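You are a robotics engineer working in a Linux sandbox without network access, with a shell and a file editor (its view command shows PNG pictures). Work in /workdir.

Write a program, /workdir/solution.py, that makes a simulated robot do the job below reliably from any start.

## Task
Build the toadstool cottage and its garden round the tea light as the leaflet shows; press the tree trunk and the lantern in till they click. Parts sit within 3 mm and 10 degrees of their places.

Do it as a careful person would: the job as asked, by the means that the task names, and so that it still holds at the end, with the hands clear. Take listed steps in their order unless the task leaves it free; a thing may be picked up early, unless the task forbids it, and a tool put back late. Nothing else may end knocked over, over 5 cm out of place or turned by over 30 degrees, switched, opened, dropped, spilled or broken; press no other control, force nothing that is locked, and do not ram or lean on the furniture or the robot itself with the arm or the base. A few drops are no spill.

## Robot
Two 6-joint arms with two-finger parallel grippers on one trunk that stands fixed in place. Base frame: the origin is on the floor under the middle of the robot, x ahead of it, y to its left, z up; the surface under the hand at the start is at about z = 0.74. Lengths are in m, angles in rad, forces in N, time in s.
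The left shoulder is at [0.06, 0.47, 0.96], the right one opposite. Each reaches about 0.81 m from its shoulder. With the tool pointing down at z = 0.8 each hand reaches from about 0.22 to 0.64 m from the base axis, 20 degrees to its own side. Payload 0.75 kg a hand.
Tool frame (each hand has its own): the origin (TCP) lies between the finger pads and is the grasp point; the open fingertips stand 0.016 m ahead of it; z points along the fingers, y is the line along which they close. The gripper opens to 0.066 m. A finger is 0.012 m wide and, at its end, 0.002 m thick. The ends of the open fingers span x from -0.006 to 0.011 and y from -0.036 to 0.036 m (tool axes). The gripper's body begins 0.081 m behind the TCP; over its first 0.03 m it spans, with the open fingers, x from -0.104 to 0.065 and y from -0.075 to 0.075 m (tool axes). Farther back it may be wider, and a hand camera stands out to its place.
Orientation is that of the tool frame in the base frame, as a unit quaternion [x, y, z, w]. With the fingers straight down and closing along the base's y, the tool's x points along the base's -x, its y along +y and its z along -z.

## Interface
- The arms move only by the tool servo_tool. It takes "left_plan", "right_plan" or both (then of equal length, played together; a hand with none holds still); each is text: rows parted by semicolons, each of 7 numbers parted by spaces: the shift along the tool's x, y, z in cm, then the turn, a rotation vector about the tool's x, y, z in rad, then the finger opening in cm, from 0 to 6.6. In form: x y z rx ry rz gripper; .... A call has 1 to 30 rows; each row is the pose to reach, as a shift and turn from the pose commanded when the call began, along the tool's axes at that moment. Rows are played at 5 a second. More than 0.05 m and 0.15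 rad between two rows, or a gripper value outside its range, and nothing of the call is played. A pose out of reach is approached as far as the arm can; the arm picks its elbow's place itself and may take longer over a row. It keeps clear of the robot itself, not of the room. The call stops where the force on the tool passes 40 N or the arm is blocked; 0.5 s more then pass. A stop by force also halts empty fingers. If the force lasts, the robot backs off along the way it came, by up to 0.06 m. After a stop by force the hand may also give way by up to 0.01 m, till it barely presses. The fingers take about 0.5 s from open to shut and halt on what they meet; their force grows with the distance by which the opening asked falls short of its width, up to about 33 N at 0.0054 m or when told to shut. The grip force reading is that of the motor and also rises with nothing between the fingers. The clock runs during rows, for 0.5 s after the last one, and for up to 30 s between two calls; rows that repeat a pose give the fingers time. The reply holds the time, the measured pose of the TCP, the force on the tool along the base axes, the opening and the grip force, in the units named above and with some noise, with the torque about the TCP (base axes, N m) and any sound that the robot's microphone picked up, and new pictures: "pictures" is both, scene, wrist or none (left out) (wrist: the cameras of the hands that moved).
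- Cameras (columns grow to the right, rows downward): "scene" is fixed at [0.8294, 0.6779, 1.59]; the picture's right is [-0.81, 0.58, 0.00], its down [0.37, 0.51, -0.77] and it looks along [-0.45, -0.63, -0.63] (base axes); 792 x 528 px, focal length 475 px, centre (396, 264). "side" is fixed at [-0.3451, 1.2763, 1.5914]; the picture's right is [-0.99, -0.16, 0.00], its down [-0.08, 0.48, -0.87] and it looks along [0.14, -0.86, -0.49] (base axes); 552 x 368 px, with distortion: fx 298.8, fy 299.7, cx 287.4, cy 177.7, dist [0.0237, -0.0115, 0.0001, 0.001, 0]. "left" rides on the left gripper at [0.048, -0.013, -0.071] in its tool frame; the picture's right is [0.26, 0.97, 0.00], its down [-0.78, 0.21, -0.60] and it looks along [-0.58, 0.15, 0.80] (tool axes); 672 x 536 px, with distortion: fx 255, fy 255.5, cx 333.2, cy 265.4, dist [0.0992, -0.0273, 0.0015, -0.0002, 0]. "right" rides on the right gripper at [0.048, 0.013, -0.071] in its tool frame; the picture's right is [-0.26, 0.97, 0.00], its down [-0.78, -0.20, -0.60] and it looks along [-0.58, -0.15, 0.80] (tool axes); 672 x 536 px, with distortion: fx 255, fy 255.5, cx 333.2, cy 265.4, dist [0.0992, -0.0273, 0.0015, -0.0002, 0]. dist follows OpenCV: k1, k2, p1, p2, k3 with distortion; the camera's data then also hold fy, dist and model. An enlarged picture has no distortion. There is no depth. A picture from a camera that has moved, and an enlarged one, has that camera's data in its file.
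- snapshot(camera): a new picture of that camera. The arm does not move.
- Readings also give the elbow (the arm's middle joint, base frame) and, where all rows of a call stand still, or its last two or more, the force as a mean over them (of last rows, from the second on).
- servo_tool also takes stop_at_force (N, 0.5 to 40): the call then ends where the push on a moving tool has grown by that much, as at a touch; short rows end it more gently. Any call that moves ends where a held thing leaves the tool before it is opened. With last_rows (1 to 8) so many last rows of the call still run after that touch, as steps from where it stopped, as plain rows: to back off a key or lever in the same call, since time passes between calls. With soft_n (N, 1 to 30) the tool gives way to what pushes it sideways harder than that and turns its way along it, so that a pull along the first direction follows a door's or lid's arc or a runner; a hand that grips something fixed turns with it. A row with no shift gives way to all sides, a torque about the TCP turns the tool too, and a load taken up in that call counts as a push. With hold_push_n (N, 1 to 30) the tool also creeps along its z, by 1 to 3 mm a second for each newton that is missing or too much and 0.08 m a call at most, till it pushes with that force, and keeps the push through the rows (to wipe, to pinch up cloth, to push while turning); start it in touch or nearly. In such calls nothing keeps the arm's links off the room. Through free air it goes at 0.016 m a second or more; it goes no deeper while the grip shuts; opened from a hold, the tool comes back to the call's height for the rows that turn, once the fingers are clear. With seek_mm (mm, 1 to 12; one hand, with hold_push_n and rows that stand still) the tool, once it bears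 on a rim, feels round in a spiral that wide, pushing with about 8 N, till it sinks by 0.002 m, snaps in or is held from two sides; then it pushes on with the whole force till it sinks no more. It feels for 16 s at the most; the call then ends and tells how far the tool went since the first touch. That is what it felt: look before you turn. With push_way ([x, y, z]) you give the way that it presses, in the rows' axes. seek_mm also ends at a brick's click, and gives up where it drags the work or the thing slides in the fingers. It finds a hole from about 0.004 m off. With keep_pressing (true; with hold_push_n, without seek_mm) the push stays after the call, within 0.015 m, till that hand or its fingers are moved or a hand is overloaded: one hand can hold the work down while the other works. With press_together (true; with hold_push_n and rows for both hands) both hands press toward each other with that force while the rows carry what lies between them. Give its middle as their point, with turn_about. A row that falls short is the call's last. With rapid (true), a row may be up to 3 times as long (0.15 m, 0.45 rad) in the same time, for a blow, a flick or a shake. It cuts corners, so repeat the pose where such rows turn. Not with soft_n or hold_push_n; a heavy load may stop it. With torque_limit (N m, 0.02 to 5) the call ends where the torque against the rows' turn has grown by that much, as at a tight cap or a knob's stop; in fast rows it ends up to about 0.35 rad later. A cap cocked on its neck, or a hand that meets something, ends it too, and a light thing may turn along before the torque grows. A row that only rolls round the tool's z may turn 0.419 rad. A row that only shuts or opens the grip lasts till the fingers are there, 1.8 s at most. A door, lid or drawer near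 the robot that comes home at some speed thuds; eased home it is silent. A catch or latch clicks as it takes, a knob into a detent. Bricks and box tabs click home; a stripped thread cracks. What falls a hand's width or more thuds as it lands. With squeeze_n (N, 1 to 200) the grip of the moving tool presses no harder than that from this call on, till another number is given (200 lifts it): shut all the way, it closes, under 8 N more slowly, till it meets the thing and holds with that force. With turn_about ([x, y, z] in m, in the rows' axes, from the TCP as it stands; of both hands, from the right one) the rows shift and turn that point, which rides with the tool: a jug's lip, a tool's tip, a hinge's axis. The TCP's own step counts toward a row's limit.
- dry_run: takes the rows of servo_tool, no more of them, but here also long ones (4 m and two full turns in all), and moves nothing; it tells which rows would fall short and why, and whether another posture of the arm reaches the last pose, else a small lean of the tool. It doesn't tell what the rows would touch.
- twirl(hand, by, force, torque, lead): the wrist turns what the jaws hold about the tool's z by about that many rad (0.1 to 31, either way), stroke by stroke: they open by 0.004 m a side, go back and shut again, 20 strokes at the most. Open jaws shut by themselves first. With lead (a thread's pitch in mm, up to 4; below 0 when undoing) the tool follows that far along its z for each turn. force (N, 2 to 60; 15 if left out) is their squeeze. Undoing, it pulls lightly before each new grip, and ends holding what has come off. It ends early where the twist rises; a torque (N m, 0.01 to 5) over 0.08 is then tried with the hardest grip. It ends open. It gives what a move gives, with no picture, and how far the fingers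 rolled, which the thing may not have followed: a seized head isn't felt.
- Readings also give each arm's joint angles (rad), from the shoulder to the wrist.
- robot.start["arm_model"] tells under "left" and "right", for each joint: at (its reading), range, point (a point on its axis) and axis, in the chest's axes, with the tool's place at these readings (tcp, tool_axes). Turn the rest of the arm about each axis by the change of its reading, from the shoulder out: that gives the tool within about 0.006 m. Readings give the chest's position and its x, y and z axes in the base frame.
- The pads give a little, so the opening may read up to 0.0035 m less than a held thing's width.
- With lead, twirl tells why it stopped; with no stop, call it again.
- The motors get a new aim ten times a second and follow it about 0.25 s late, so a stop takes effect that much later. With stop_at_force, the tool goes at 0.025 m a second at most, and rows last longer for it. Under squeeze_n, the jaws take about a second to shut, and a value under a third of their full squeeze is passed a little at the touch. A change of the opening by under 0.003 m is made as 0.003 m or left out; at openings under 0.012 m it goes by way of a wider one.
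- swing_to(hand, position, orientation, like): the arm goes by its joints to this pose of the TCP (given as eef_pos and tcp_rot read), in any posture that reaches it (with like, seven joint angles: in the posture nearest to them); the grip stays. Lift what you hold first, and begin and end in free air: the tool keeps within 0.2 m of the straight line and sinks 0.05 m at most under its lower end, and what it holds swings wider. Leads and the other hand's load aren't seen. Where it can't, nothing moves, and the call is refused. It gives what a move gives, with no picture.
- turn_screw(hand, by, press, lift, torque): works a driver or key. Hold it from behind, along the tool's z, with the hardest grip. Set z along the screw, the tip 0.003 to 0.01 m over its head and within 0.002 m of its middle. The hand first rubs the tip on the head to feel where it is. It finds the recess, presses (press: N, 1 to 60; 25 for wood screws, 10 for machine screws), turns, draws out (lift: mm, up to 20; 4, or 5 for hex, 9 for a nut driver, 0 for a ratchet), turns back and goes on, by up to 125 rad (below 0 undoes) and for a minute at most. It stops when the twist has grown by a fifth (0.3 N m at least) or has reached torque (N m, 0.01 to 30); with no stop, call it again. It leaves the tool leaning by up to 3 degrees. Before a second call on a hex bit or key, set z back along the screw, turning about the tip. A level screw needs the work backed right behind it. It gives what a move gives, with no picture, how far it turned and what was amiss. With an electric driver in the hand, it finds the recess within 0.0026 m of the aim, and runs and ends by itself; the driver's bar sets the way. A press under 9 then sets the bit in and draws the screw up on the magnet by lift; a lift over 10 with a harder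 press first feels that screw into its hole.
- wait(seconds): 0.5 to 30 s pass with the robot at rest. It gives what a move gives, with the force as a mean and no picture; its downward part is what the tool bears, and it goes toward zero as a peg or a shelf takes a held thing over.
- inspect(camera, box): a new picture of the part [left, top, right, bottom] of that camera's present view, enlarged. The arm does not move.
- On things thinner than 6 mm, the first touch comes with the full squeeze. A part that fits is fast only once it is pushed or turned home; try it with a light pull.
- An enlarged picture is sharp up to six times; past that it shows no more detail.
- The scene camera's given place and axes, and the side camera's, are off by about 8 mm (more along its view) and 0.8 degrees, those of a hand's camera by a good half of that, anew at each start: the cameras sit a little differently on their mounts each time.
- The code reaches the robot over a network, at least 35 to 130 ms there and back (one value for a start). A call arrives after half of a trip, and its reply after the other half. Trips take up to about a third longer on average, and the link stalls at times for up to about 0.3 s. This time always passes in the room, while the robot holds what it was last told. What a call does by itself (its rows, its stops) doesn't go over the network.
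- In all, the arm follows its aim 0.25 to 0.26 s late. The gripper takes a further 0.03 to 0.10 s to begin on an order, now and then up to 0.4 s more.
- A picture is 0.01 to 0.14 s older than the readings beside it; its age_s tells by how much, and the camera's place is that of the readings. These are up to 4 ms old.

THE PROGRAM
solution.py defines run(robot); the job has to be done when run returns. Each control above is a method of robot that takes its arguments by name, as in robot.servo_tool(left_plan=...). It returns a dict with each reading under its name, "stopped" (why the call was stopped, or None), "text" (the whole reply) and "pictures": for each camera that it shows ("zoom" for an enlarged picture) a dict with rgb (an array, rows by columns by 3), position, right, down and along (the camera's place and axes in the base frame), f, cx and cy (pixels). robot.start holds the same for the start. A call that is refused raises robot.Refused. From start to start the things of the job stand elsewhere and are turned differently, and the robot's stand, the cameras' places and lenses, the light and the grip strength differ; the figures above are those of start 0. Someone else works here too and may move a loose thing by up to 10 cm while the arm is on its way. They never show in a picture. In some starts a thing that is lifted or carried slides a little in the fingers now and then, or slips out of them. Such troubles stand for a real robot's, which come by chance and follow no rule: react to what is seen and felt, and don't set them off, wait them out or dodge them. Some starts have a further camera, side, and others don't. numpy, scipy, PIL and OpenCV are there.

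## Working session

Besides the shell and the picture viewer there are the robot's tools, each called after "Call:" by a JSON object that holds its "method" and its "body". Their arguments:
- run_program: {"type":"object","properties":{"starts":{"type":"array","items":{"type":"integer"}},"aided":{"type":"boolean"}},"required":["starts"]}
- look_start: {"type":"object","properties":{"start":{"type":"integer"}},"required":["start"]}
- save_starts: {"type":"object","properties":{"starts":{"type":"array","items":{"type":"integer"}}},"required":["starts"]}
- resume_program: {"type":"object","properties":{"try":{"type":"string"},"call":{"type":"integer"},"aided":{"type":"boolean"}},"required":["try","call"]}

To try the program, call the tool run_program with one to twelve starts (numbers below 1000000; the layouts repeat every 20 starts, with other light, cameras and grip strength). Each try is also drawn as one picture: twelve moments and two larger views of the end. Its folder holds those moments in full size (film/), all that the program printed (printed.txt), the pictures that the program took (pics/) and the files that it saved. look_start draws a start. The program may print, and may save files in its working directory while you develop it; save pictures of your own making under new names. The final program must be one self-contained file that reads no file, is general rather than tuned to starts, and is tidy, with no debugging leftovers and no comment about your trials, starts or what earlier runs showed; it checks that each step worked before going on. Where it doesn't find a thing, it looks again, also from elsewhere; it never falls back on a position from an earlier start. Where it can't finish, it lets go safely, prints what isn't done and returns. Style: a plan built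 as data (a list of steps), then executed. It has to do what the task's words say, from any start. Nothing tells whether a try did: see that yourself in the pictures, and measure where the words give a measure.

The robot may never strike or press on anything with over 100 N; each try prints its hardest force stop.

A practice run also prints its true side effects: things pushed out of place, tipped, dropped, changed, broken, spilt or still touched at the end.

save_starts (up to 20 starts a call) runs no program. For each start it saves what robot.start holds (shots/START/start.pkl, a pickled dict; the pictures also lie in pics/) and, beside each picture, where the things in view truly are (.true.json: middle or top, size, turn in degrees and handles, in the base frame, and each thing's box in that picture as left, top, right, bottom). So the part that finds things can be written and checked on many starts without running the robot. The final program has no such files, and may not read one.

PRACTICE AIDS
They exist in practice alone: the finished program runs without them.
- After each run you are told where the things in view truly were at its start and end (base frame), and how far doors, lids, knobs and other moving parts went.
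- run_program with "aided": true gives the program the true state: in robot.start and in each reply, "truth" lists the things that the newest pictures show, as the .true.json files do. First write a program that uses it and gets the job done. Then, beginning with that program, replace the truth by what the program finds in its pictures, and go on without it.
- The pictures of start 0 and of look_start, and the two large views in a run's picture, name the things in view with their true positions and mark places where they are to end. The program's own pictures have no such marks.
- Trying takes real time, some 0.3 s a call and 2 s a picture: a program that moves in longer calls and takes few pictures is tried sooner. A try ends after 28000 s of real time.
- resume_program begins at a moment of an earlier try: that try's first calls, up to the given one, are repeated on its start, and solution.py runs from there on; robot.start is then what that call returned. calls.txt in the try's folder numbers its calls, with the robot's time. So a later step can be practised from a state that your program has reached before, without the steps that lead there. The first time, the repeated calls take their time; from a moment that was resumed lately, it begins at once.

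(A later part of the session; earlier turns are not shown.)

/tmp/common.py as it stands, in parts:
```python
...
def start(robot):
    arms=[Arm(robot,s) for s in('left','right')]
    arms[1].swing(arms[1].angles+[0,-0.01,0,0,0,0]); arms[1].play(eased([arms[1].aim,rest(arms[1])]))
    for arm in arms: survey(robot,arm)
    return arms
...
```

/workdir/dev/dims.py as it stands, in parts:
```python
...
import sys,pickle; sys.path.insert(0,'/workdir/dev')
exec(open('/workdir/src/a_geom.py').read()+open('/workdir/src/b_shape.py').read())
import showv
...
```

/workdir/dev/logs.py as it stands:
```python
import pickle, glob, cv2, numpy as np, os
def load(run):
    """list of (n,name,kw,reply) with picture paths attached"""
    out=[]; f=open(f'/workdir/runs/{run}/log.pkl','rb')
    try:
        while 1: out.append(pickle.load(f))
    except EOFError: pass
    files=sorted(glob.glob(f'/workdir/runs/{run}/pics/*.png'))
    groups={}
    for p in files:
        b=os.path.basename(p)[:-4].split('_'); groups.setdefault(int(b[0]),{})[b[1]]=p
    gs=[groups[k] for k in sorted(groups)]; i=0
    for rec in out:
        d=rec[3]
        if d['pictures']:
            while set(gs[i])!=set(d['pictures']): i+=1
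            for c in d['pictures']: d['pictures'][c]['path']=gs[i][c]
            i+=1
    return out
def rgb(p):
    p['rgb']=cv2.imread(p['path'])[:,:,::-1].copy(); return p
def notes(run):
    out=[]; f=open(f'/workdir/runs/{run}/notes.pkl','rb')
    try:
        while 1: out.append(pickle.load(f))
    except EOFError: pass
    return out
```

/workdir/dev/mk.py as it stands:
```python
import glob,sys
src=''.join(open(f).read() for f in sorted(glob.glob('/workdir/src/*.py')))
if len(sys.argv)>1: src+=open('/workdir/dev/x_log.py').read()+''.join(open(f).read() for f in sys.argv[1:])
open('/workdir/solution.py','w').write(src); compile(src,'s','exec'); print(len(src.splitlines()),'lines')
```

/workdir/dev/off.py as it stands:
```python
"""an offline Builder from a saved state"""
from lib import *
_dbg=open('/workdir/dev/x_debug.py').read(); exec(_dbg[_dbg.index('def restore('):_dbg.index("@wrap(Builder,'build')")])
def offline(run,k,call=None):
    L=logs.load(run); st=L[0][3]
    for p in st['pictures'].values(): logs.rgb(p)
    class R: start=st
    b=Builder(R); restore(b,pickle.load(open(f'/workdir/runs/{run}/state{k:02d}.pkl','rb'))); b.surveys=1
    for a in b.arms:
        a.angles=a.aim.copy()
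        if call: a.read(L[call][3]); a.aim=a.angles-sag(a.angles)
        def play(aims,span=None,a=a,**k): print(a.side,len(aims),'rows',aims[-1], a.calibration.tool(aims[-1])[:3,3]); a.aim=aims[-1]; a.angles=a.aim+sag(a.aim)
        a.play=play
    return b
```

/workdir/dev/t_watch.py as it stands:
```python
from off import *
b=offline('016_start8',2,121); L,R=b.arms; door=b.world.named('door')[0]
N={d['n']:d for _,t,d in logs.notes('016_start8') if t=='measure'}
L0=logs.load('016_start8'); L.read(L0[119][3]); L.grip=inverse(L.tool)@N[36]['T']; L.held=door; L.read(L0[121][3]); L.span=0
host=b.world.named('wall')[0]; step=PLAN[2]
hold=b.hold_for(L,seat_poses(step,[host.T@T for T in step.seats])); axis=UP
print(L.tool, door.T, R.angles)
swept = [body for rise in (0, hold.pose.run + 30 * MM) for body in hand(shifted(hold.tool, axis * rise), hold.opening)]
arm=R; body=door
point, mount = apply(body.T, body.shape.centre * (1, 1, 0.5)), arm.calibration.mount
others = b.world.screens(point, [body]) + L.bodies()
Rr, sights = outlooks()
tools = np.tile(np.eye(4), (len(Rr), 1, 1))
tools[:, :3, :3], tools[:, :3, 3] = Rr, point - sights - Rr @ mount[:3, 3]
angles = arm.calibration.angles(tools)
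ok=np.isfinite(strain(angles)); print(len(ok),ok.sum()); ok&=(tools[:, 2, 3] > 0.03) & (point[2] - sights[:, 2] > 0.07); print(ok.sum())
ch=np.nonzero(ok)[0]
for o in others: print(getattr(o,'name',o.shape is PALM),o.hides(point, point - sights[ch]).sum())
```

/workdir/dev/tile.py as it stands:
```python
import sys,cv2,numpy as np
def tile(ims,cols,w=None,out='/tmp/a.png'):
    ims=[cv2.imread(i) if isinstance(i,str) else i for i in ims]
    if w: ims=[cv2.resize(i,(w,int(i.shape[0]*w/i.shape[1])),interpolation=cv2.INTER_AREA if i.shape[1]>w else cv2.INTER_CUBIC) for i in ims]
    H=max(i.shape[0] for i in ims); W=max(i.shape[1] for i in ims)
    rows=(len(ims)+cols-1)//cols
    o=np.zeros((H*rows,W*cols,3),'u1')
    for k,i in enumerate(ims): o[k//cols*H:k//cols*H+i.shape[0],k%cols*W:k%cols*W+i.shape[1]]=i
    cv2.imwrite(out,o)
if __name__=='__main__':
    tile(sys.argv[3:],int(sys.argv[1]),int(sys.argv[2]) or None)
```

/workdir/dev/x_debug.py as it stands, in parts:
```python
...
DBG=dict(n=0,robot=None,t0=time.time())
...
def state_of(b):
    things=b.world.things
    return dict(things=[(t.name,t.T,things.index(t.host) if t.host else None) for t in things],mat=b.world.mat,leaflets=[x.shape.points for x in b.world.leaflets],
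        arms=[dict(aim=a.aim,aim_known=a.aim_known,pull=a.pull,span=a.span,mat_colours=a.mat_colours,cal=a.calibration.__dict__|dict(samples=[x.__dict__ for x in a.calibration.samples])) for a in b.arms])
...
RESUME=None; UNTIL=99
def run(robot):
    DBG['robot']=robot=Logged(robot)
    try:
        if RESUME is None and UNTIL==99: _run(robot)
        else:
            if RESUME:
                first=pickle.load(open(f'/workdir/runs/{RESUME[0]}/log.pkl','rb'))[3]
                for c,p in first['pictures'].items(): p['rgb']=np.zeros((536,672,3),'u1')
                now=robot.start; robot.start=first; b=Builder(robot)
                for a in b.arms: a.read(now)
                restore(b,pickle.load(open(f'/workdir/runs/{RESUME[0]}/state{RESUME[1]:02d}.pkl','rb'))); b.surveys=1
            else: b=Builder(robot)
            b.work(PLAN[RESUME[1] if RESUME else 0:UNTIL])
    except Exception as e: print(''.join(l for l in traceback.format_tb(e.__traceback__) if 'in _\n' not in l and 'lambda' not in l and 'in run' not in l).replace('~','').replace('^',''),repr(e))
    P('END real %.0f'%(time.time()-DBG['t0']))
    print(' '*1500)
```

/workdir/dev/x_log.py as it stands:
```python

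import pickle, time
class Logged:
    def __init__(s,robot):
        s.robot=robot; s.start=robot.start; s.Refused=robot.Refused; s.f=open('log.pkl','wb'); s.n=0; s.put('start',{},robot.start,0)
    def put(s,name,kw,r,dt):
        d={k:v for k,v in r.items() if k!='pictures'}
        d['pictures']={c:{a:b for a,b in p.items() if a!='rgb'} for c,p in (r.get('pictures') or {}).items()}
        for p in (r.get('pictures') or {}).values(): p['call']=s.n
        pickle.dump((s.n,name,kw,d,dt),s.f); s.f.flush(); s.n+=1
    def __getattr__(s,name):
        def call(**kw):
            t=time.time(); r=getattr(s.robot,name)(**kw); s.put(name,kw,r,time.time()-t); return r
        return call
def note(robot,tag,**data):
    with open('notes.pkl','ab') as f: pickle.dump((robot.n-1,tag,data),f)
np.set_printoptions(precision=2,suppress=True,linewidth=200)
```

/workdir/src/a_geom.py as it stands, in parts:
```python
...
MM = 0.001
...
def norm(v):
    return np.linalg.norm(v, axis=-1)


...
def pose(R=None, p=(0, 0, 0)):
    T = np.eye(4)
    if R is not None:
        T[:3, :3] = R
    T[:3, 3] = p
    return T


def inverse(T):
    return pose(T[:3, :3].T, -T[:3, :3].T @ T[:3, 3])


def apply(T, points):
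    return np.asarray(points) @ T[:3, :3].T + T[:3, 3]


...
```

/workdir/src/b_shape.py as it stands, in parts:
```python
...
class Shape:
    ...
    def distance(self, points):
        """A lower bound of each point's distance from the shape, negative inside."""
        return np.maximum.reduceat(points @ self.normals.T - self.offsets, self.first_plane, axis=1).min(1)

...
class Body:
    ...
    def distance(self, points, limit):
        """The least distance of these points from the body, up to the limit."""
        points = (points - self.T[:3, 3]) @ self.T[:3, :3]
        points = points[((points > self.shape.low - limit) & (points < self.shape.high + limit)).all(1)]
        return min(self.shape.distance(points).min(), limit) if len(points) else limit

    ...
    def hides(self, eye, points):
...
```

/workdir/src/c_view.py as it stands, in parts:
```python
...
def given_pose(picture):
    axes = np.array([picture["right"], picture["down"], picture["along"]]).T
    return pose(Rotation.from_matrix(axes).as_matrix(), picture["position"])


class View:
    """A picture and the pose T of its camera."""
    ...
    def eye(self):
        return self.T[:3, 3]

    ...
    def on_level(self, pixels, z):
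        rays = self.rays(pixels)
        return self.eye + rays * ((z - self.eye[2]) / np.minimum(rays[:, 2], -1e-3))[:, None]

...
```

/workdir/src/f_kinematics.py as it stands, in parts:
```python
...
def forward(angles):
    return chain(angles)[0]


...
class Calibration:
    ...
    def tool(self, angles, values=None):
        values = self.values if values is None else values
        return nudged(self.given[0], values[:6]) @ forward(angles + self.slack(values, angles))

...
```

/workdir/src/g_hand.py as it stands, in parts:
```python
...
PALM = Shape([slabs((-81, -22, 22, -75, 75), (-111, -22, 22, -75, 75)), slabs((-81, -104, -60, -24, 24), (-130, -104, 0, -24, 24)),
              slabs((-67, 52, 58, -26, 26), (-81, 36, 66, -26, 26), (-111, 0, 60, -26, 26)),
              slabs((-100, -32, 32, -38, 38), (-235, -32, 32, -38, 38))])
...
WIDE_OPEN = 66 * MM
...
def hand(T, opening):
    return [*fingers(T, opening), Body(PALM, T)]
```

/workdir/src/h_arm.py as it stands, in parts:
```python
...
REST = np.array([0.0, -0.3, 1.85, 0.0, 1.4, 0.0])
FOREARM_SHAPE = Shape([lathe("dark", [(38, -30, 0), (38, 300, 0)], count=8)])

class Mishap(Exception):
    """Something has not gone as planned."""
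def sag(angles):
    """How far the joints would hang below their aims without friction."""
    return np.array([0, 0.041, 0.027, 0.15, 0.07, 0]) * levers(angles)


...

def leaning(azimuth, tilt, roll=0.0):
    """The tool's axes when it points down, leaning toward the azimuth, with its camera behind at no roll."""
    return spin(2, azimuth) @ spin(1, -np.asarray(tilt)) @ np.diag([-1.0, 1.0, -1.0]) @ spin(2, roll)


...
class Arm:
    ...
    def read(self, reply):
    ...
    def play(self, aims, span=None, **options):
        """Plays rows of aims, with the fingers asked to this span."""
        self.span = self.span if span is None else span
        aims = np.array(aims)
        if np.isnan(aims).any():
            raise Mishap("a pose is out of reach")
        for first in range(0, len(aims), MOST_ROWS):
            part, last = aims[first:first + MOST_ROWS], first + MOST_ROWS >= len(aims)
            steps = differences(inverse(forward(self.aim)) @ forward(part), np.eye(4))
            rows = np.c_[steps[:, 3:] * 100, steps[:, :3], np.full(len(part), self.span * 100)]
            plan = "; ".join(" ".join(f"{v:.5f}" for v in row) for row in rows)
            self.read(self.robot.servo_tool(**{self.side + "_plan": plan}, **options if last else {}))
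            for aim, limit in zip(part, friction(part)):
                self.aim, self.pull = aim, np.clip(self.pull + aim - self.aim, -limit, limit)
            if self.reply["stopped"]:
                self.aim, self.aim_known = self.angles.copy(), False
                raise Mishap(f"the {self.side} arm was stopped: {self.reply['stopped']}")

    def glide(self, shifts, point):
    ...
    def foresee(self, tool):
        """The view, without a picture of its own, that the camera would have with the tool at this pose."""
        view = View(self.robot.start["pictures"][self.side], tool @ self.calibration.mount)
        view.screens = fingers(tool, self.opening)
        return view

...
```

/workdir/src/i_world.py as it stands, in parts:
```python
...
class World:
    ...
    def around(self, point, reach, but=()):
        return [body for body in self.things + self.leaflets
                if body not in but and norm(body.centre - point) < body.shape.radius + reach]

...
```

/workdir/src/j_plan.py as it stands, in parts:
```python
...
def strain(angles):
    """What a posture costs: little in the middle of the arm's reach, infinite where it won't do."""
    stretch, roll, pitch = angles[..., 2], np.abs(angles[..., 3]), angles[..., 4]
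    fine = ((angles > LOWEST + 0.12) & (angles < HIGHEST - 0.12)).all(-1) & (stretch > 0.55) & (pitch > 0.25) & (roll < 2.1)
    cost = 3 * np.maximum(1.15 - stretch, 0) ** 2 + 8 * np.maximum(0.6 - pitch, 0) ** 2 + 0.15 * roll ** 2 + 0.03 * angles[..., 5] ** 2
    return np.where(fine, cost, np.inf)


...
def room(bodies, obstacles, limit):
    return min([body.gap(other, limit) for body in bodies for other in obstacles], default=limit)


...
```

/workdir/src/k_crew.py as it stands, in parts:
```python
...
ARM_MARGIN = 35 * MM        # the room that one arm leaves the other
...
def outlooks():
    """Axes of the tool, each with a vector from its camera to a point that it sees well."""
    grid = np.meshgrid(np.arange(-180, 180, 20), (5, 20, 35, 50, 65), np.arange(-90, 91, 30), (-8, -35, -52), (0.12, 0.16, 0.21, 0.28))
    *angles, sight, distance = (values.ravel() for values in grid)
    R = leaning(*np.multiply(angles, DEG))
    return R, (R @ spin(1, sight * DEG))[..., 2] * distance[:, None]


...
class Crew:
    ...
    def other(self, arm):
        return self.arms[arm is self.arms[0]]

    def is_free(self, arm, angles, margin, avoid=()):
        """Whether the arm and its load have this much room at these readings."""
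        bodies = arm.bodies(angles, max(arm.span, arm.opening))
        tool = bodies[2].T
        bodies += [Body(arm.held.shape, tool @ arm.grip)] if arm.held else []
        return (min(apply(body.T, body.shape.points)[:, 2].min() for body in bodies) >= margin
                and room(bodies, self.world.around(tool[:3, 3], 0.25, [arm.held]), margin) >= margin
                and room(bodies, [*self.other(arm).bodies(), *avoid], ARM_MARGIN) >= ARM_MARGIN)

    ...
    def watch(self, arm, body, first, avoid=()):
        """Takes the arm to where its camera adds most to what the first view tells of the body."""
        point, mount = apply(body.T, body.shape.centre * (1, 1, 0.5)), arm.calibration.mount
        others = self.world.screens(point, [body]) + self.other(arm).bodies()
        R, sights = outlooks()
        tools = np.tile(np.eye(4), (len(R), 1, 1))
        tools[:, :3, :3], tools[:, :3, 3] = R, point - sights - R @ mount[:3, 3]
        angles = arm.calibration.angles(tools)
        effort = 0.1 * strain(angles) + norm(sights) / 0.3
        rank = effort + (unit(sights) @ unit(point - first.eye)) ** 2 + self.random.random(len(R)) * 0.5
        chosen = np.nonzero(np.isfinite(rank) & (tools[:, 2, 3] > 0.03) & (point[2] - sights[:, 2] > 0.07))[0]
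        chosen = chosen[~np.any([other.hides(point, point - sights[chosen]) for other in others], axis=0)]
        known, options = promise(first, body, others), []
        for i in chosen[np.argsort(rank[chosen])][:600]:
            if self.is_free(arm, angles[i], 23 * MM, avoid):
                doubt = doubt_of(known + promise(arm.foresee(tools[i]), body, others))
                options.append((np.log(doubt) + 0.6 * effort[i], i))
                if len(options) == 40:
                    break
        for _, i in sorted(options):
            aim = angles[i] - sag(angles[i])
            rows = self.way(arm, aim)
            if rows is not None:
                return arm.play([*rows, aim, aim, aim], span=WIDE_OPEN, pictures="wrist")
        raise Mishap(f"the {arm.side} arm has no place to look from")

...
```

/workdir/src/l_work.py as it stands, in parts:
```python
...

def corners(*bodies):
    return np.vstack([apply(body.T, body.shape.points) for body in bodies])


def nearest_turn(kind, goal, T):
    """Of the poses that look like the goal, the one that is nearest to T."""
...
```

```bash
cd /workdir && cat >> dev/t_watch.py <<'E'
ch=ch[~np.any([o.hides(point, point - sights[ch]) for o in others],axis=0)]; print(len(ch))
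import collections
cnt=collections.Counter(); t=time.time()
for i in ch:
    bodies=arm.bodies(angles[i],WIDE_OPEN); m=23*MM
    a=min(apply(x.T,x.shape.points)[:,2].min() for x in bodies)>=m
    w=room(bodies,b.world.around(bodies[2].T[:3,3],0.25),m)>=m
    o=room(bodies,L.bodies(),ARM_MARGIN)>=ARM_MARGIN
    s=room(bodies,swept,ARM_MARGIN)>=ARM_MARGIN
    cnt[(round(norm(sights[i]),2),a and w,o,s)]+=1
    if a and w and o and s: print(np.round(sights[i]*1e3),angles[i],round(float(strain(angles[i])),2))
print(time.time()-t)
for k in sorted(cnt): print(k,cnt[k])
E
dev/py dev/t_watch.py | tail -80
```

```text
[-48. 275. -24.] [ 0.35  0.77  1.36  0.96  1.13 -1.84] 0.24
[ 33. 275. -41.] [ 0.38  0.61  1.65  1.03  1.04 -1.43] 0.22
[ 97. 248. -86.] [ 0.45  0.46  1.82  1.07  0.98 -0.9 ] 0.2
[   1.  216. -178.] [ 0.39  0.63  1.24  0.88  1.24 -0.02] 0.11
[ 128.  201. -147.] [ 0.55  0.35  1.83  1.05  0.96 -0.24] 0.17
[ 194.  168. -111.] [ 0.71  0.34  2.01  1.25  0.77 -0.38] 0.24
[-63. 270. -41.] [ 0.35  0.99  0.9   0.81  1.52 -1.32] 0.33
[  7. 266. -86.] [ 0.38  0.76  1.25  0.83  1.42 -0.87] 0.13
[ 64. 271. -26.] [ 0.41  0.71  1.58  0.9   1.22 -1.09] 0.16
[  51.  232. -147.] [ 0.44  0.62  1.38  0.84  1.39 -0.3 ] 0.11
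[ 125.  225. -111.] [ 0.52  0.5   1.73  0.93  1.19 -0.45] 0.14
[  41.  254. -111.] [ 0.44  0.77  1.22  0.72  1.62 -0.51] 0.08
[262.  69. -73.] [ 1.4   0.91  1.09 -0.99  1.82  0.72] 0.17
[250.  80. -97.] [ 1.44  0.75  1.33 -1.14  1.54  0.63] 0.21
[222. 154. -73.] [ 1.35  0.61  1.7  -1.22  1.38  0.81] 0.24
[275.  48. -24.] [ 1.48  0.88  1.26 -1.12  1.54  1.23] 0.23
[ 251.   39. -117.] [ 1.49  0.73  1.29 -1.25  1.32  0.47] 0.24
[208. 161. -97.] [ 1.35  0.46  1.88 -1.44  1.13  0.77] 0.33
[156. 221. -73.] [ 1.17  0.43  2.06 -1.66  1.    0.93] 0.44
[ 260.   34. -100.] [ 1.48  0.69  1.34 -1.26  1.31  1.  ] 0.27
[181. 104. -18.] [ 1.29  0.71  1.65 -1.49  1.08  1.3 ] 0.38
[242. 139. -24.] [ 1.41  0.59  1.88 -1.46  1.15  1.43] 0.38
[266.  19. -87.] [ 1.48  0.66  1.4  -1.27  1.3   1.55] 0.31
[268.   0. -82.] [ 1.48  0.64  1.46 -1.28  1.29  2.11] 0.38
[266. -19. -87.] [ 1.49  0.63  1.5  -1.29  1.28  2.68] 0.46
[ 251.  -39. -117.] [ 1.51  0.68  1.49 -1.29  1.29 -2.52] 0.44
[ 223.  123. -117.] [ 1.42  0.4   1.9  -1.59  0.93  0.69] 0.39
[140. 222. -97.] [ 1.11  0.29  2.19 -2.02  0.76  0.99] 0.64
[ 232.  120. -100.] [ 1.4   0.37  1.92 -1.6   0.91  1.21] 0.43
[243. 109. -87.] [ 1.39  0.35  1.96 -1.62  0.9   1.75] 0.49
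[252.  92. -82.] [ 1.38  0.33  2.01 -1.66  0.9   2.32] 0.57
[256.  73. -87.] [ 1.38  0.34  2.04 -1.69  0.9   2.89] 0.68
[ 255.   57. -100.] [ 1.39  0.36  2.06 -1.71  0.91 -2.83] 0.68
[275. -48. -24.] [ 1.47  0.77  1.6  -1.61  0.97 -2.89] 0.64
[187.  37. -88.] [ 1.25  0.52  1.94 -1.86  0.83 -2.23] 0.67
[ 249.   49. -117.] [ 1.41  0.38  2.05 -1.71  0.92 -2.28] 0.59
[250. -80. -97.] [ 1.45  0.74  1.45 -1.49  0.96 -2.58] 0.53
[ 222. -154.  -73.] [ 1.42  1.05  0.91 -1.34  0.98 -2.86] 0.68
[262. -69. -73.] [ 1.39  0.71  1.62 -1.92  0.65 -2.35] 0.72
[-35. 260. -97.] [0.49 0.41 1.96 2.   0.61 2.4 ] 0.78
[-113.  246.  -73.] [0.44 0.65 1.62 1.8  0.6  2.61] 0.69
[   5.  254. -117.] [0.44 0.31 2.05 1.61 0.86 2.55] 0.58
[-122.  233.  -97.] [0.37 0.68 1.47 1.39 0.92 2.83] 0.53
[ 27. 265. -87.] [ 0.42  0.34  1.97  1.55  0.88 -2.62] 0.57
[ 46. 264. -82.] [ 0.4   0.37  1.94  1.54  0.89 -2.1 ] 0.49
[ 65. 258. -87.] [ 0.38  0.4   1.93  1.54  0.9  -1.6 ] 0.43
[  78.  250. -100.] [ 0.37  0.42  1.94  1.56  0.91 -1.12] 0.4
[134. 160. -18.] [ 0.65  0.62  1.97  2.01  0.81 -1.47] 0.67
[  82.  241. -117.] [ 0.37  0.42  1.98  1.59  0.92 -0.64] 0.39
[194. 177. -97.] [ 0.69  0.34  2.25  2.06  0.79 -0.96] 0.67
[ -82.  241. -117.] [0.32 0.6  1.53 1.21 1.25 2.76] 0.45
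[-65. 258. -87.] [ 0.32  0.65  1.41  1.19  1.27 -2.41] 0.39
[-46. 264. -82.] [ 0.32  0.69  1.36  1.18  1.29 -1.88] 0.31
[-27. 265. -87.] [ 0.31  0.72  1.33  1.18  1.29 -1.36] 0.26
[ -12.  261. -100.] [ 0.3   0.74  1.34  1.18  1.29 -0.86] 0.23
[ 95. 262. -24.] [ 0.37  0.65  1.86  1.39  1.13 -1.3 ] 0.34
[  -5.  254. -117.] [ 0.29  0.74  1.37  1.19  1.29 -0.37] 0.22
[122. 233. -97.] [ 0.43  0.5   1.93  1.4   1.1  -0.69] 0.31
[143. 144. -55.] [ 0.65  0.66  1.81  1.59  0.97 -0.73] 0.39
[190. 192. -73.] [ 0.62  0.48  2.1   1.64  0.99 -0.86] 0.43
[ 35. 260. -97.] [ 0.34  0.77  1.38  1.06  1.5  -0.51] 0.18
[113. 246. -73.] [ 0.43  0.65  1.73  1.15  1.34 -0.7 ] 0.21
[ 22. 269. -73.] [ 0.38  0.95  1.11  0.89  1.77 -0.58] 0.13
8.135977745056152
(np.float64(0.12), np.False_, np.False_, np.False_) 367
(np.float64(0.12), True, np.False_, np.False_) 6
(np.float64(0.16), np.False_, np.False_, np.False_) 44
(np.float64(0.16), np.False_, True, np.False_) 1
(np.float64(0.16), True, np.False_, np.False_) 368
(np.float64(0.21), np.False_, np.False_, np.False_) 3
(np.float64(0.21), np.False_, True, np.False_) 2
(np.float64(0.21), np.False_, True, True) 3
(np.float64(0.21), True, np.False_, np.False_) 405
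(np.float64(0.21), True, True, np.False_) 21
(np.float64(0.21), True, True, True) 5
(np.float64(0.28), np.False_, True, True) 8
(np.float64(0.28), True, np.False_, np.False_) 240
(np.float64(0.28), True, np.False_, True) 12
(np.float64(0.28), True, True, np.False_) 20
(np.float64(0.28), True, True, True) 160
```

```bash
cd /workdir && python - <<'E'
import re
p='src/k_crew.py'; s=open(p).read()
s=s.replace("(0.12, 0.16, 0.21, 0.28))","(0.12, 0.16, 0.2, 0.24, 0.29))")
old=s[s.index("        chosen = chosen[~np.any([other.hides"):s.index("        known, options = promise")]
new='''        chosen = chosen[~np.any([other.hides(point, point - sights[chosen]) for other in others], axis=0)]
        for obstacle in [*self.other(arm).bodies(), *avoid]:
            local = inverse(obstacle.T) @ tools[chosen]
            points = corners(*hand(np.eye(4), WIDE_OPEN)) @ np.swapaxes(local[:, :3, :3], 1, 2) + local[:, None, :3, 3]
            chosen = chosen[obstacle.shape.distance(points.reshape(-1, 3)).reshape(points.shape[:2]).min(1) > ARM_MARGIN]
'''
s=s.replace(old,new).replace("for i in chosen[np.argsort(rank[chosen])][:600]:","for i in chosen[np.argsort(rank[chosen])]:")
open(p,'w').write(s)
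p='src/l_work.py'; s=open(p).read()
c='''def corners(*bodies):
    return np.vstack([apply(body.T, body.shape.points) for body in bodies])


'''
s=s.replace(c,''); open(p,'w').write(s)
open('src/b_shape.py','a').write('\n'+c[:-1].rstrip('\n')+'\n\n')
E
tail -12 src/b_shape.py
sed -i '/^arm=R; body=door/,$d' dev/t_watch.py; cat >> dev/t_watch.py <<'E'
t=time.time(); b.watch(R,door,L.foresee(L.tool),swept); print(time.time()-t, (R.tool@R.calibration.mount)[:3,3]-door.centre)
E
dev/py dev/t_watch.py | tail -3; sed -n 105,112p runs/016_start8/calls.txt | cut -c1-150
```

```text
        near = norm(eye + rays * t[:, None] - self.centre) < self.shape.radius
        if near.any():
            back = inverse(self.T)
            entry = self.shape.entries(apply(back, eye), apply(back, points[near])).min(1)
            near[near] = (entry - 1) * norm(rays[near]) < -1.0 * MM
        return near



def corners(*bodies):
    return np.vstack([apply(body.T, body.shape.points) for body in bodies])

 [ 0.    0.    0.    1.  ]] [ 0.01 -0.29  1.86 -0.    1.39  0.01]
right 19 rows [ 0.65  0.62  1.92  2.01  0.8  -1.44] [ 0.41 -0.05  0.1 ]
0.2972080707550049 [-0.13 -0.15  0.01]
105 242.0 s servo_tool
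106 242.4 s inspect
107 243.2 s servo_tool
108 243.5 s inspect
109 248.2 s servo_tool
110 254.7 s servo_tool
111 255.0 s inspect
112 261.8 s servo_tool
```

```bash
cd /workdir && python - <<'E'
p='src/b_shape.py'; s=open(p).read().replace("near\n\n\n\ndef corners","near\n\n\ndef corners"); open(p,'w').write(s)
p='dev/x_debug.py'; s=open(p).read()
s=s.replace("""                first=pickle.load(open(f'/workdir/runs/{RESUME[0]}/log.pkl','rb'))[3]
""","""                first=pickle.load(open(f'/workdir/runs/{RESUME[0]}/state{RESUME[1]:02d}.pkl','rb')).get('first') or pickle.load(open(f'/workdir/runs/{RESUME[0]}/log.pkl','rb'))[3]
""")
s=s.replace("return dict(things=[","""st=DBG['robot'].start; first={k:v for k,v in st.items() if k!='pictures'}|dict(pictures={c:{a:v for a,v in p.items() if a!='rgb'} for c,p in st['pictures'].items()})
    return dict(first=first,call=DBG['robot'].last_move,things=[""")
open(p,'w').write(s)
p='dev/x_log.py'; s=open(p).read()
s=s.replace("s.f.flush(); s.n+=1","s.f.flush(); s.last_move=s.n if 'left_opening' in r else s.last_move; s.n+=1")
open(p,'w').write(s)
E
cat > dev/go <<'E'
#!/bin/bash
# go [run k [until]] : debug build; with run and k it resumes there
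cd /workdir
if [ -n "$2" ]; then
  dev/py -c "
import pickle,re
st=pickle.load(open('runs/$1/state%02d.pkl'%$2,'rb')); c=st.get('call')
try: off=int(open('runs/$1/offset').read())
except: off=0
print('resume $1 at call',c and c+off)
open('/tmp/res.py','w').write('RESUME=(\"$1\",$2); UNTIL=${3:-99}; open(\"offset\",\"w\").write(\"%s\")\n'%((c or ${CALL:-0})+off))"
else echo "UNTIL=${1:-99}" > /tmp/res.py; fi
dev/py dev/mk.py dev/x_debug.py /tmp/res.py
E
chmod +x dev/go; CALL=107 dev/go 016_start8 2 5
```

```text
resume 016_start8 at call None
2077 lines
```

Call:
{"method": "resume_program", "body": {"try": "016_start8", "call": 107}}

```text
start 8: the program ran to its end; ended at 342 s after 50 calls; force stops 0; side effects: cottage window is still touched; picture: runs/017_start8/film.png
truly, at the start (base frame, m): electric tea light middle [0.384, -0.14, 0.764], turned 39.0 degrees; cottage wall middle [0.455, 0.165, 0.774], turned -82.0 degrees; brown door panel middle [0.379, 0.243, 0.767], turned -165.0 degrees; blue window panel middle [0.309, 0.225, 0.759], turned 67.0 degrees; blue window panel middle [0.338, 0.166, 0.759], turned 176.0 degrees; red toadstool roof middle [0.35, -0.227, 0.774], turned -101.0 degrees; white roof spot middle [0.6, 0.202, 0.75], turned 163.0 degrees; white roof spot middle [0.443, 0.331, 0.759], turned 176.0 degrees; white roof spot middle [0.578, 0.116, 0.759], turned 141.0 degrees; white roof spot middle [0.587, 0.274, 0.75], turned -147.0 degrees; large tree tier middle [0.268, 0.089, 0.757], turned -105.0 degrees; medium tree tier middle [0.6, -0.29, 0.752], turned 152.0 degrees; small tree tier middle [0.45, 0.255, 0.761], turned -90.0 degrees; white fence middle [0.545, -0.165, 0.771], turned -90.0 degrees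; white fence middle [0.545, -0.24, 0.771], turned -90.0 degrees; tree trunk middle [0.545, -0.3, 0.788], turned -90.0 degrees
truly, at the end (base frame, m): electric tea light middle [0.488, 0.024, 0.785], turned 0.0 degrees; cottage wall middle [0.487, 0.023, 0.794], turned -90.0 degrees; brown door panel middle [0.462, 0.023, 0.794], turned -91.0 degrees; blue window panel middle [0.305, 0.227, 0.761], turned 68.0 degrees; red toadstool roof middle [0.35, -0.227, 0.774], turned -101.0 degrees; white roof spot middle [0.6, 0.202, 0.75], turned 163.0 degrees; white roof spot middle [0.443, 0.331, 0.759], turned 176.0 degrees; white roof spot middle [0.578, 0.116, 0.759], turned 141.0 degrees; white roof spot middle [0.587, 0.274, 0.75], turned -148.0 degrees; large tree tier middle [0.268, 0.089, 0.757], turned -105.0 degrees; medium tree tier middle [0.6, -0.29, 0.752], turned 152.0 degrees; small tree tier middle [0.45, 0.255, 0.761], turned -90.0 degrees; white fence middle [0.545, -0.165, 0.771], turned -90.0 degrees; white fence middle [0.545, -0.24, 0.771], turned -90.0 degrees; tree trunk middle [0.545, -0.3, 0.788], turned -90.0 degrees; garden lantern middle [0.383, -0.327, 0.756], turned -71.0 degrees
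[41] ===== 3 window real 277 clock 314.7
[41] PICK window left [313.94 234.96  10.15] tilt 14 w 14.0 open 25.0 q [-0.61  0.35  2.19 -0.51  0.58  1.71]
[43]   TEXT ["left hand out of reach, approached as far as the arm can: row 21 (row 21: the arm would meet the robot's body; short by 0.027 m and 0.0 rad)"] {}
[44]   m17 window s=0.87 n=254 d( -0.3  -0.1   0.1)mm ( -0.3   1.2  -0.0)deg doubt 0.32
[47]   m18 window s=0.80 n=500 d(  0.1  -0.0  -0.1)mm ( -0.3   0.2  -0.1)deg doubt 0.11
[48]   slide left [ -0.07  -0.26 -75.84] short [  5.93 -20.18   0.37] F [ 0.7 -1.4  1.8] lag [  -0.18  191.06   -9.95 -197.18 -150.34  227.08]
[49]   m19 window s=0.79 n=194 d( -0.1  -0.3  -0.2)mm ( -0.3   0.1  -0.1)deg doubt 0.35
[50]   fingers left span 0.0 opening 2.8 grip 25.1
window: the fingers have not closed on the window
  File "solution.py", line 1949, in work
    self.recover()
    
  File "solution.py", line 1940, in recover
    raise RuntimeError("held")
 RuntimeError('held')
[50] END real 299
```

```bash
cd /workdir && cut -c1-200 runs/017_start8/printed.txt | head -60; head -3 runs/017_start8/calls.txt; tail -3 runs/017_start8/calls.txt; dev/py -c "
from lib import *
L=logs.load('017_start8'); print(L[43][3]['text']); print(L[43][3]['stopped'], L[43][3].keys()); print(L[42][3]['text']); print(L[43][2])"
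```

```text
[0] ===== 2 door real 181 clock 243.2
[0] PICK door left [383.91 253.08  17.6 ] tilt 15 w 14.0 open 25.0 q [-0.49  0.52  1.78 -0.28  1.04  2.48]
[3]   m1 door s=0.98 n=241 d(  0.0   0.1   0.1)mm ( -0.1  -0.1  -0.1)deg doubt 0.25
[6]   m2 door s=0.95 n=501 d( -0.0  -0.0   0.1)mm (  0.1   0.0  -0.1)deg doubt 0.07
[7]   slide left [  0.54  -0.09 -15.9 ] short [0.24 0.54 0.49] F [ 0.9 -0.2  2.2] lag [-0.48 -2.76 -1.87 -4.48  0.9   5.25]
[8]   m3 door s=0.94 n=264 d( -0.2   0.0  -0.1)mm ( -0.1   0.5  -0.1)deg doubt 0.24
[9]   fingers left span 0.0 opening 13.3 grip 16.9
[10]   slide left [ 0.  0. 35.] short [-0.59 -1.53  0.83] F [ 0.9  0.5 -1.9] lag [ -1.9  -28.84 -15.4    0.62   7.62  -1.96]
[11]   m4 door s=0.91 n=222 d(  0.3   0.7   0.5)mm (  2.6   0.6  -0.1)deg doubt 0.28
[11]   grip vs plan d(  0.4  -1.4  -0.9)mm (  2.9  -0.4  -0.5)deg pad in thing [ 0.16  0.83 30.73]
[11] PLACE door [467.24  33.53  26.52] tilt 15 drop 0 open 26.3 q [-0.76  0.88  1.   -0.24  1.05  0.86]
[16]   m5 wall s=0.85 n=1094 d(  0.2  -0.1  -0.1)mm (  0.2  -0.4  -0.0)deg doubt 0.05
[16]   m6 door s=0.91 n=369 d(  0.0   0.4   0.2)mm (  0.5  -0.3   0.1)deg doubt 0.09
[17]   correct left d(  0.5  -0.2  -2.3)mm ( -0.0  -0.0  -0.0)deg
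[20]   m7 wall s=0.85 n=1101 d( -0.0   0.1   0.1)mm ( -0.0   0.0   0.0)deg doubt 0.05
[20]   m8 door s=0.91 n=375 d(  0.0   0.2  -0.2)mm (  0.1  -0.0   0.0)deg doubt 0.09
[21]   correct left d(  0.1   0.4  -1.0)mm ( -0.0  -0.0  -0.0)deg
[24]   m9 wall s=0.85 n=1108 d( -0.1  -0.1  -0.0)mm ( -0.0  -0.0   0.0)deg doubt 0.05
[24]   m10 door s=0.91 n=376 d( -0.1  -0.1  -0.0)mm ( -0.1  -0.1  -0.0)deg doubt 0.10
[25]   correct left d( -0.2   0.4  -0.4)mm ( -0.0  -0.0  -0.0)deg
[28]   m11 wall s=0.85 n=1098 d(  0.1   0.0   0.0)mm (  0.0  -0.0  -0.0)deg doubt 0.05
[28]   m12 door s=0.90 n=377 d(  0.2   0.0   0.0)mm (  0.0  -0.1  -0.1)deg doubt 0.09
[29]   slide left [-0.03 -0.03 -7.67] short [ 0.86 -0.39  0.74] F [ 1.3 -0.2  2.1] lag [-0.78 -6.39 -4.86 -2.27 -2.21 -1.1 ]
[32]   m13 door s=0.90 n=366 d(  0.0   0.1  -0.0)mm (  0.1  -0.0   0.1)deg doubt 0.10
[33]   slide left [ -0.18  -0.14 -41.6 ] short [-0.67  0.66 -2.66] F [-1.   2.3  6.3] lag [ -0.61  -6.69   5.03  -3.85 -11.42   2.08]
[36]   m14 door s=0.87 n=288 d(  0.1  -0.3   0.4)mm ( -0.2  -0.2  -0.2)deg doubt 0.10
[37]   fingers left span 26.3 opening 26.4 grip 0.0
[38]   slide left [ 0.11  0.08 25.  ] short [-1.1  -1.12 -0.61] F [ 1.3 -1.5 -2. ] lag [ -0.37 -40.08 -15.87   0.72   3.19  -6.24]
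[41]   m15 wall s=0.88 n=936 d( -0.3  -0.1   0.1)mm (  0.1   0.1   0.4)deg doubt 0.05
[41]   m16 door s=0.89 n=393 d(  0.1   0.1   0.1)mm ( -0.0   0.2  -0.0)deg doubt 0.09
[41] SEATED door d( -0.0  -0.6   0.6)mm ( -0.1  -0.0  -1.1)deg
[41] ===== 3 window real 277 clock 314.7
[41] PICK window left [313.94 234.96  10.15] tilt 14 w 14.0 open 25.0 q [-0.61  0.35  2.19 -0.51  0.58  1.71]
[43]   TEXT ["left hand out of reach, approached as far as the arm can: row 21 (row 21: the arm would meet the robot's body; short by 0.027 m and 0.0 rad)"] {}
[44]   m17 window s=0.87 n=254 d( -0.3  -0.1   0.1)mm ( -0.3   1.2  -0.0)deg doubt 0.32
[47]   m18 window s=0.80 n=500 d(  0.1  -0.0  -0.1)mm ( -0.3   0.2  -0.1)deg doubt 0.11
[48]   slide left [ -0.07  -0.26 -75.84] short [  5.93 -20.18   0.37] F [ 0.7 -1.4  1.8] lag [  -0.18  191.06   -9.95 -197.18 -150.34  227.08]
[49]   m19 window s=0.79 n=194 d( -0.1  -0.3  -0.2)mm ( -0.3   0.1  -0.1)deg doubt 0.35
[50]   fingers left span 0.0 opening 2.8 grip 25.1
window: the fingers have not closed on the window
  File "solution.py", line 1949, in work
    self.recover()
    
  File "solution.py", line 1940, in recover
    raise RuntimeError("held")
 RuntimeError('held')
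[50] END real 299
                                                                                                                                                                                                        
1 2.0 s swing_to
2 3.6 s swing_to
3 6.9 s servo_tool
155 340.1 s servo_tool
156 340.4 s inspect
157 342.1 s servo_tool
clock: 325.7
left_eef_pos: [0.2593, 0.1861, 0.8708]
left_tcp_rot: [0.46, 0.717, 0.439, 0.285]
left_ft_force: [-0.1, -0.7, 2.3]
left_ft_torque: [0.06, -0.1, 0.11]
left_opening: 0.066
left_gripper_force: 0.0
left_joint angles: [1.468, 0.449, 0.0, 2.068, -1.042, 1.367, 0.974]
left_elbow: [0.0791, 0.287, 1.2041]
left hand out of reach, approached as far as the arm can: row 21 (row 21: the arm would meet the robot's body; short by 0.027 m and 0.0 rad)
right_eef_pos: [0.3659, -0.4695, 1.0656]
right_tcp_rot: [-0.001, 0.997, -0.001, 0.083]
right_ft_force: [1.9, -0.7, -0.6]
right_ft_torque: [-0.03, -0.05, -0.03]
right_opening: 0.066
right_gripper_force: 0.1
right_joint angles: [0.003, -0.284, 0.0, 1.862, -0.002, 1.398, 0.002]
right_elbow: [0.0332, -0.4701, 1.2652]
left joints allow a turn about the tool's z of: [0.0, -1.92]
chest position: [-0.0, -0.0, 0.96]
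chest axes: [[1.0, 0.0, 0.0], [0.0, 1.0, 0.0], [0.0, 0.0, 1.0]]
None dict_keys(['stopped', 'text', 'clock', 'left_eef_pos', 'left_tcp_rot', 'left_ft_force', 'left_ft_torque', 'left_opening', 'left_gripper_force', 'left_joint angles', 'left_elbow', 'left hand out of reach, approached as far as the arm can', 'right_eef_pos', 'right_tcp_rot', 'right_ft_force', 'right_ft_torque', 'right_opening', 'right_gripper_force', 'right_joint angles', 'right_elbow', "left joints allow a turn about the tool's z of", 'chest position', 'chest axes', 'pictures'])
clock: 320.5
left_eef_pos: [0.4649, 0.0261, 0.8511]
left_tcp_rot: [0.686, 0.711, -0.106, 0.114]
left_ft_force: [2.2, -1.6, -2.1]
left_ft_torque: [-0.06, -0.07, 0.01]
left_opening: 0.0264
left_gripper_force: 0.1
left_joint angles: [0.761, 0.845, 0.0, 0.972, 0.237, 1.105, -0.859]
left_elbow: [0.251, 0.2879, 1.115]
right_eef_pos: [0.3661, -0.4695, 1.064]
right_tcp_rot: [-0.001, 0.997, -0.003, 0.081]
right_ft_force: [1.0, 0.7, -1.9]
right_ft_torque: [-0.04, -0.11, -0.02]
right_opening: 0.066
right_gripper_force: 0.1
right_joint angles: [0.007, -0.281, 0.0, 1.864, -0.009, 1.398, 0.005]
right_elbow: [0.0341, -0.47, 1.265]
right joints allow a turn about the tool's z of: [2.967, -2.967]
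chest position: [-0.0, -0.0, 0.96]
chest axes: [[1.0, 0.0, 0.0], [0.0, 1.0, 0.0], [0.0, 0.0, 1.0]]
{'left_plan': '-0.22222 0.03034 -0.58345 0.00009 -0.00009 0.00004 6.60000; -0.64556 0.07595 -1.75884 0.00009 -0.00008 0.00004 6.60000; -0.84665 0.09121 -2.35050 -0.00000 -0.00000 0.00000 6.60000; -0.47405 -0.84173 -2.01183 0.00172 0.03756 -0.01736 6.60000; 0.33818 -2.65952 -1.44546 -0.00098 0.11225 -0.05044 6.60000; 1.73056 -5.30055 -0.85881 -0.02105 0.22426 -0.09664 6.60000; 3.28449 -7.77791 -0.59873 -0.06107 0.33274 -0.13762 6.60000; 4.94137 -10.04282 -0.66198 -0.12112 0.43385 -0.17246 6.60000; 6.63290 -12.05721 -1.03144 -0.20031 0.52348 -0.20028 6.60000; 8.28687 -13.79919 -1.67559 -0.29657 0.59758 -0.22045 6.60000; 9.83489 -15.26661 -2.55040 -0.40670 0.65259 -0.23262 6.60000; 11.21739 -16.47494 -3.60147 -0.52637 0.68584 -0.23680 6.60000; 12.39463 -17.45876 -4.77251 -0.65085 0.69596 -0.23342 6.60000; 13.34815 -18.26459 -6.01258 -0.77564 0.68283 -0.22315 6.60000; 14.07617 -18.94214 -7.27757 -0.89650 0.64726 -0.20685 6.60000; 14.59064 -19.53978 -8.53208 -1.00975 0.59082 -0.18544 6.60000; 14.82460 -19.91406 -9.34560 -1.07919 0.54285 -0.16887 6.60000; 14.91330 -20.10117 -9.74924 -1.11231 0.51562 -0.15987 6.60000; 15.26686 -20.13693 -8.69625 -1.11257 0.51546 -0.15974 6.60000; 16.02184 -20.21868 -6.60791 -1.11253 0.51548 -0.15977 6.60000; 17.15092 -20.34056 -3.47380 -1.11251 0.51548 -0.15978 6.60000; 17.90131 -20.42152 -1.38370 -1.11251 0.51548 -0.15979 6.60000; 18.29988 -20.46601 -0.34722 -1.11231 0.51562 -0.15987 6.60000; 18.29988 -20.46601 -0.34722 -1.11231 0.51562 -0.15987 6.60000; 18.29988 -20.46601 -0.34722 -1.11231 0.51562 -0.15987 6.60000; 18.29988 -20.46601 -0.34722 -1.11231 0.51562 -0.15987 6.60000', 'pictures': 'wrist'}
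```

View /workdir/runs/017_start8/film.png

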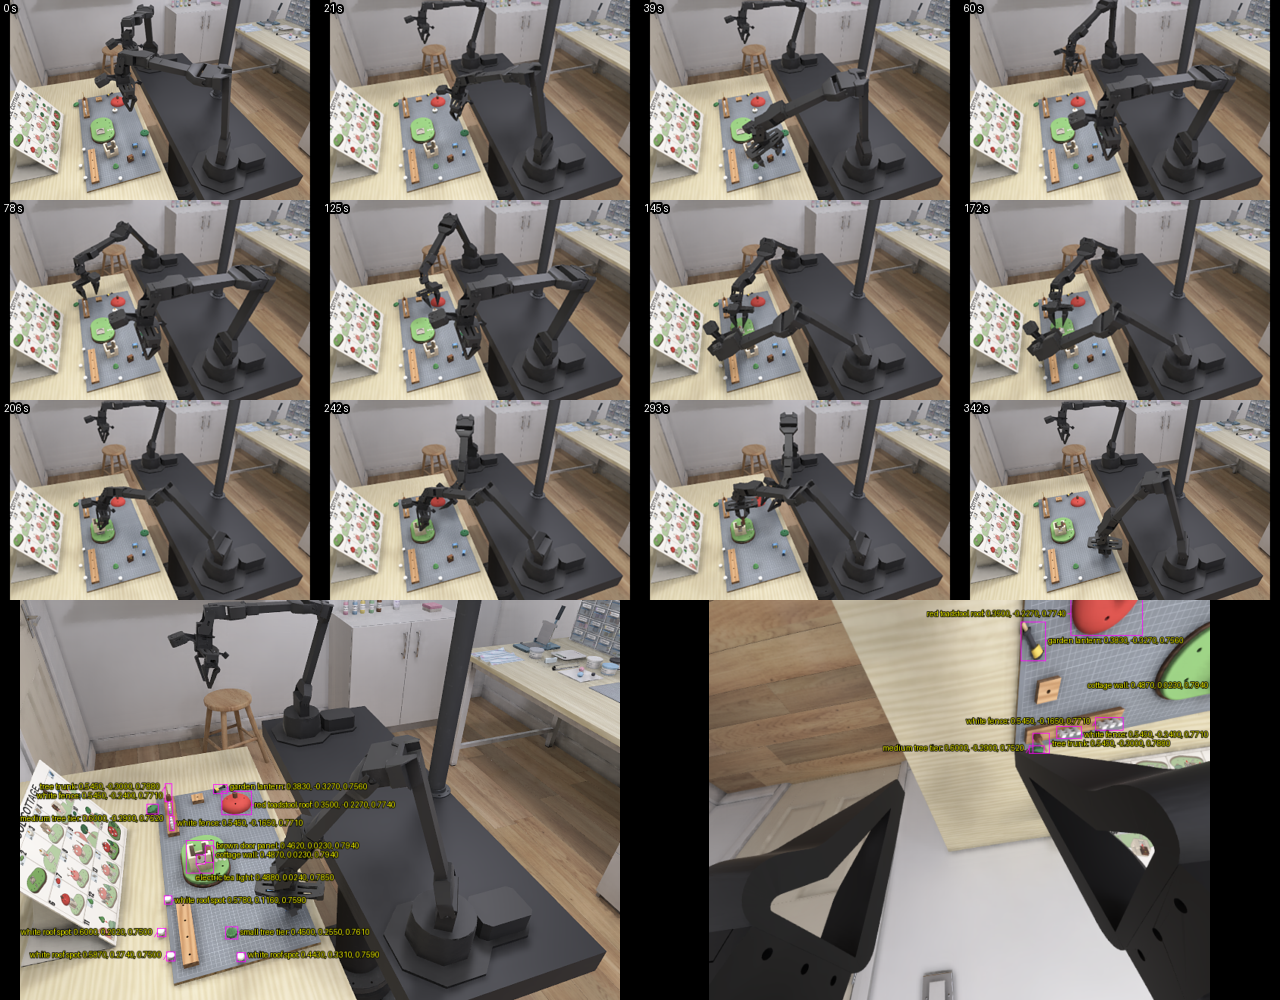

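```bash
cd /workdir && dev/py - <<'E'
from lib import *
st=pickle.load(open('shots/0/start.pkl','rb'))
p=st['pictures']['scene']; v=View(p,given_pose(p))
for z in (0.82,0.833,0.85): print(z,v.on_level(np.array([[328,167],[679,439],[782,337],[420,140]]),z))
p=st['pictures']['side']; 
im=np.hstack([cv2.resize(st['pictures']['scene']['rgb'][100:500,300:792],None,fx=1.5,fy=1.5),cv2.resize(p['rgb'],None,fx=600/368,fy=600/368)])
cv2.imwrite('/tmp/a.png',im[:,:,::-1])
L=logs.load('017_start8'); r=L[43][3]; T=pose(Rotation.from_quat(r['left_tcp_rot']).as_matrix(),r['left_eef_pos'])
P=corners(*hand(T,0.066)); print(P[P[:,0]<0.22])
E
```

```text
0.82 [[ 0.16 -0.65  0.82]
 [ 0.16  0.6   0.82]
 [-0.25  0.6   0.82]
 [-0.23 -0.63  0.82]]
0.833 [[ 0.17 -0.63  0.83]
 [ 0.17  0.6   0.83]
 [-0.23  0.6   0.83]
 [-0.21 -0.61  0.83]]
0.85 [[ 0.19 -0.6   0.85]
 [ 0.18  0.6   0.85]
 [-0.21  0.6   0.85]
 [-0.19 -0.58  0.85]]
[[0.22 0.14 0.94]
 [0.2  0.18 0.94]
 [0.21 0.19 0.96]
 [0.21 0.18 0.85]
 [0.21 0.18 0.84]
 [0.21 0.18 0.85]
 [0.21 0.18 0.84]
 [0.22 0.13 0.86]
 [0.21 0.13 0.84]
 [0.19 0.19 0.86]
 [0.18 0.18 0.84]
 [0.19 0.13 0.88]
 [0.18 0.12 0.85]
 [0.17 0.17 0.88]
 [0.16 0.16 0.85]
 [0.17 0.12 0.84]
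 [0.15 0.16 0.84]
 [0.22 0.19 0.97]
 [0.15 0.11 0.85]
 [0.21 0.14 0.99]
 [0.13 0.15 0.85]
 [0.19 0.18 0.99]
 [0.21 0.1  0.89]
 [0.19 0.04 0.91]
 [0.21 0.05 0.95]
 [0.14 0.13 0.91]
 [0.16 0.14 0.95]
 [0.17 0.2  0.88]
 [0.19 0.21 0.92]
 [0.17 0.21 0.88]
 [0.19 0.22 0.92]
 [0.17 0.18 0.88]
 [0.19 0.19 0.93]
 [0.16 0.21 0.88]
 [0.18 0.22 0.93]
 [0.16 0.14 0.9 ]
 [0.18 0.15 0.94]
 [0.13 0.19 0.9 ]
 [0.15 0.2  0.94]
 [0.18 0.11 0.88]
 [0.21 0.13 0.95]
 [0.15 0.17 0.88]
 [0.18 0.19 0.95]
 [0.07 0.06 0.94]
 [0.1  0.08 1.01]
 [0.04 0.12 0.94]
 [0.07 0.14 1.01]]
```

```bash
cd /workdir && python - <<'E'
p='src/j_plan.py'; s=open(p).read()
s=s.replace("""(pitch > 0.25) & (roll < 2.1)
""","""(pitch > 0.25) & (roll < 2.1)
    fine &= clears_stand(angles)
""")
open(p,'w').write(s)
p='src/h_arm.py'; s=open(p).read()
s=s.replace('''def leaning(''','''def clears_stand(angles):
    """Whether the hand keeps off the robot's own stand."""
    T = forward(angles)
    x, z = (T[..., k, :3] @ PALM_OUTLINE.T + T[..., k, 3:] for k in (0, 2))
    return ((x > STAND_EDGE[0]) | (z > STAND_EDGE[1])).all(-1)


def leaning(''')
s=s.replace('''FOREARM_SHAPE =''','''STAND_EDGE = 0.128, -0.105      # x and z of the stand's upper front edge from a shoulder, with a margin
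PALM_OUTLINE = np.vstack([PALM.points, np.random.default_rng(0).permutation(PALM.wire)[:40]])
FOREARM_SHAPE =''')
s=s.replace('''            if self.reply["stopped"]:
                self.aim, self.aim_known = self.angles.copy(), False
                raise Mishap(f"the {self.side} arm was stopped: {self.reply['stopped']}")
''','''            trouble = self.reply["stopped"] or "out of reach" * ("out of reach" in self.reply["text"])
            if trouble:
                self.aim, self.aim_known = self.angles - sag(self.angles), False
                raise Mishap(f"the {self.side} arm was stopped: {trouble}")
''')
open(p,'w').write(s)
p='src/k_crew.py'; s=open(p).read()
s=s.replace("return (min(apply(body.T, body.shape.points)[:, 2].min() for body in bodies) >= margin","return (clears_stand(angles) and corners(*bodies)[:, 2].min() >= margin")
open(p,'w').write(s)
E
dev/go 017_start8 3 6
```

```text
resume 017_start8 at call 147
2088 lines
```

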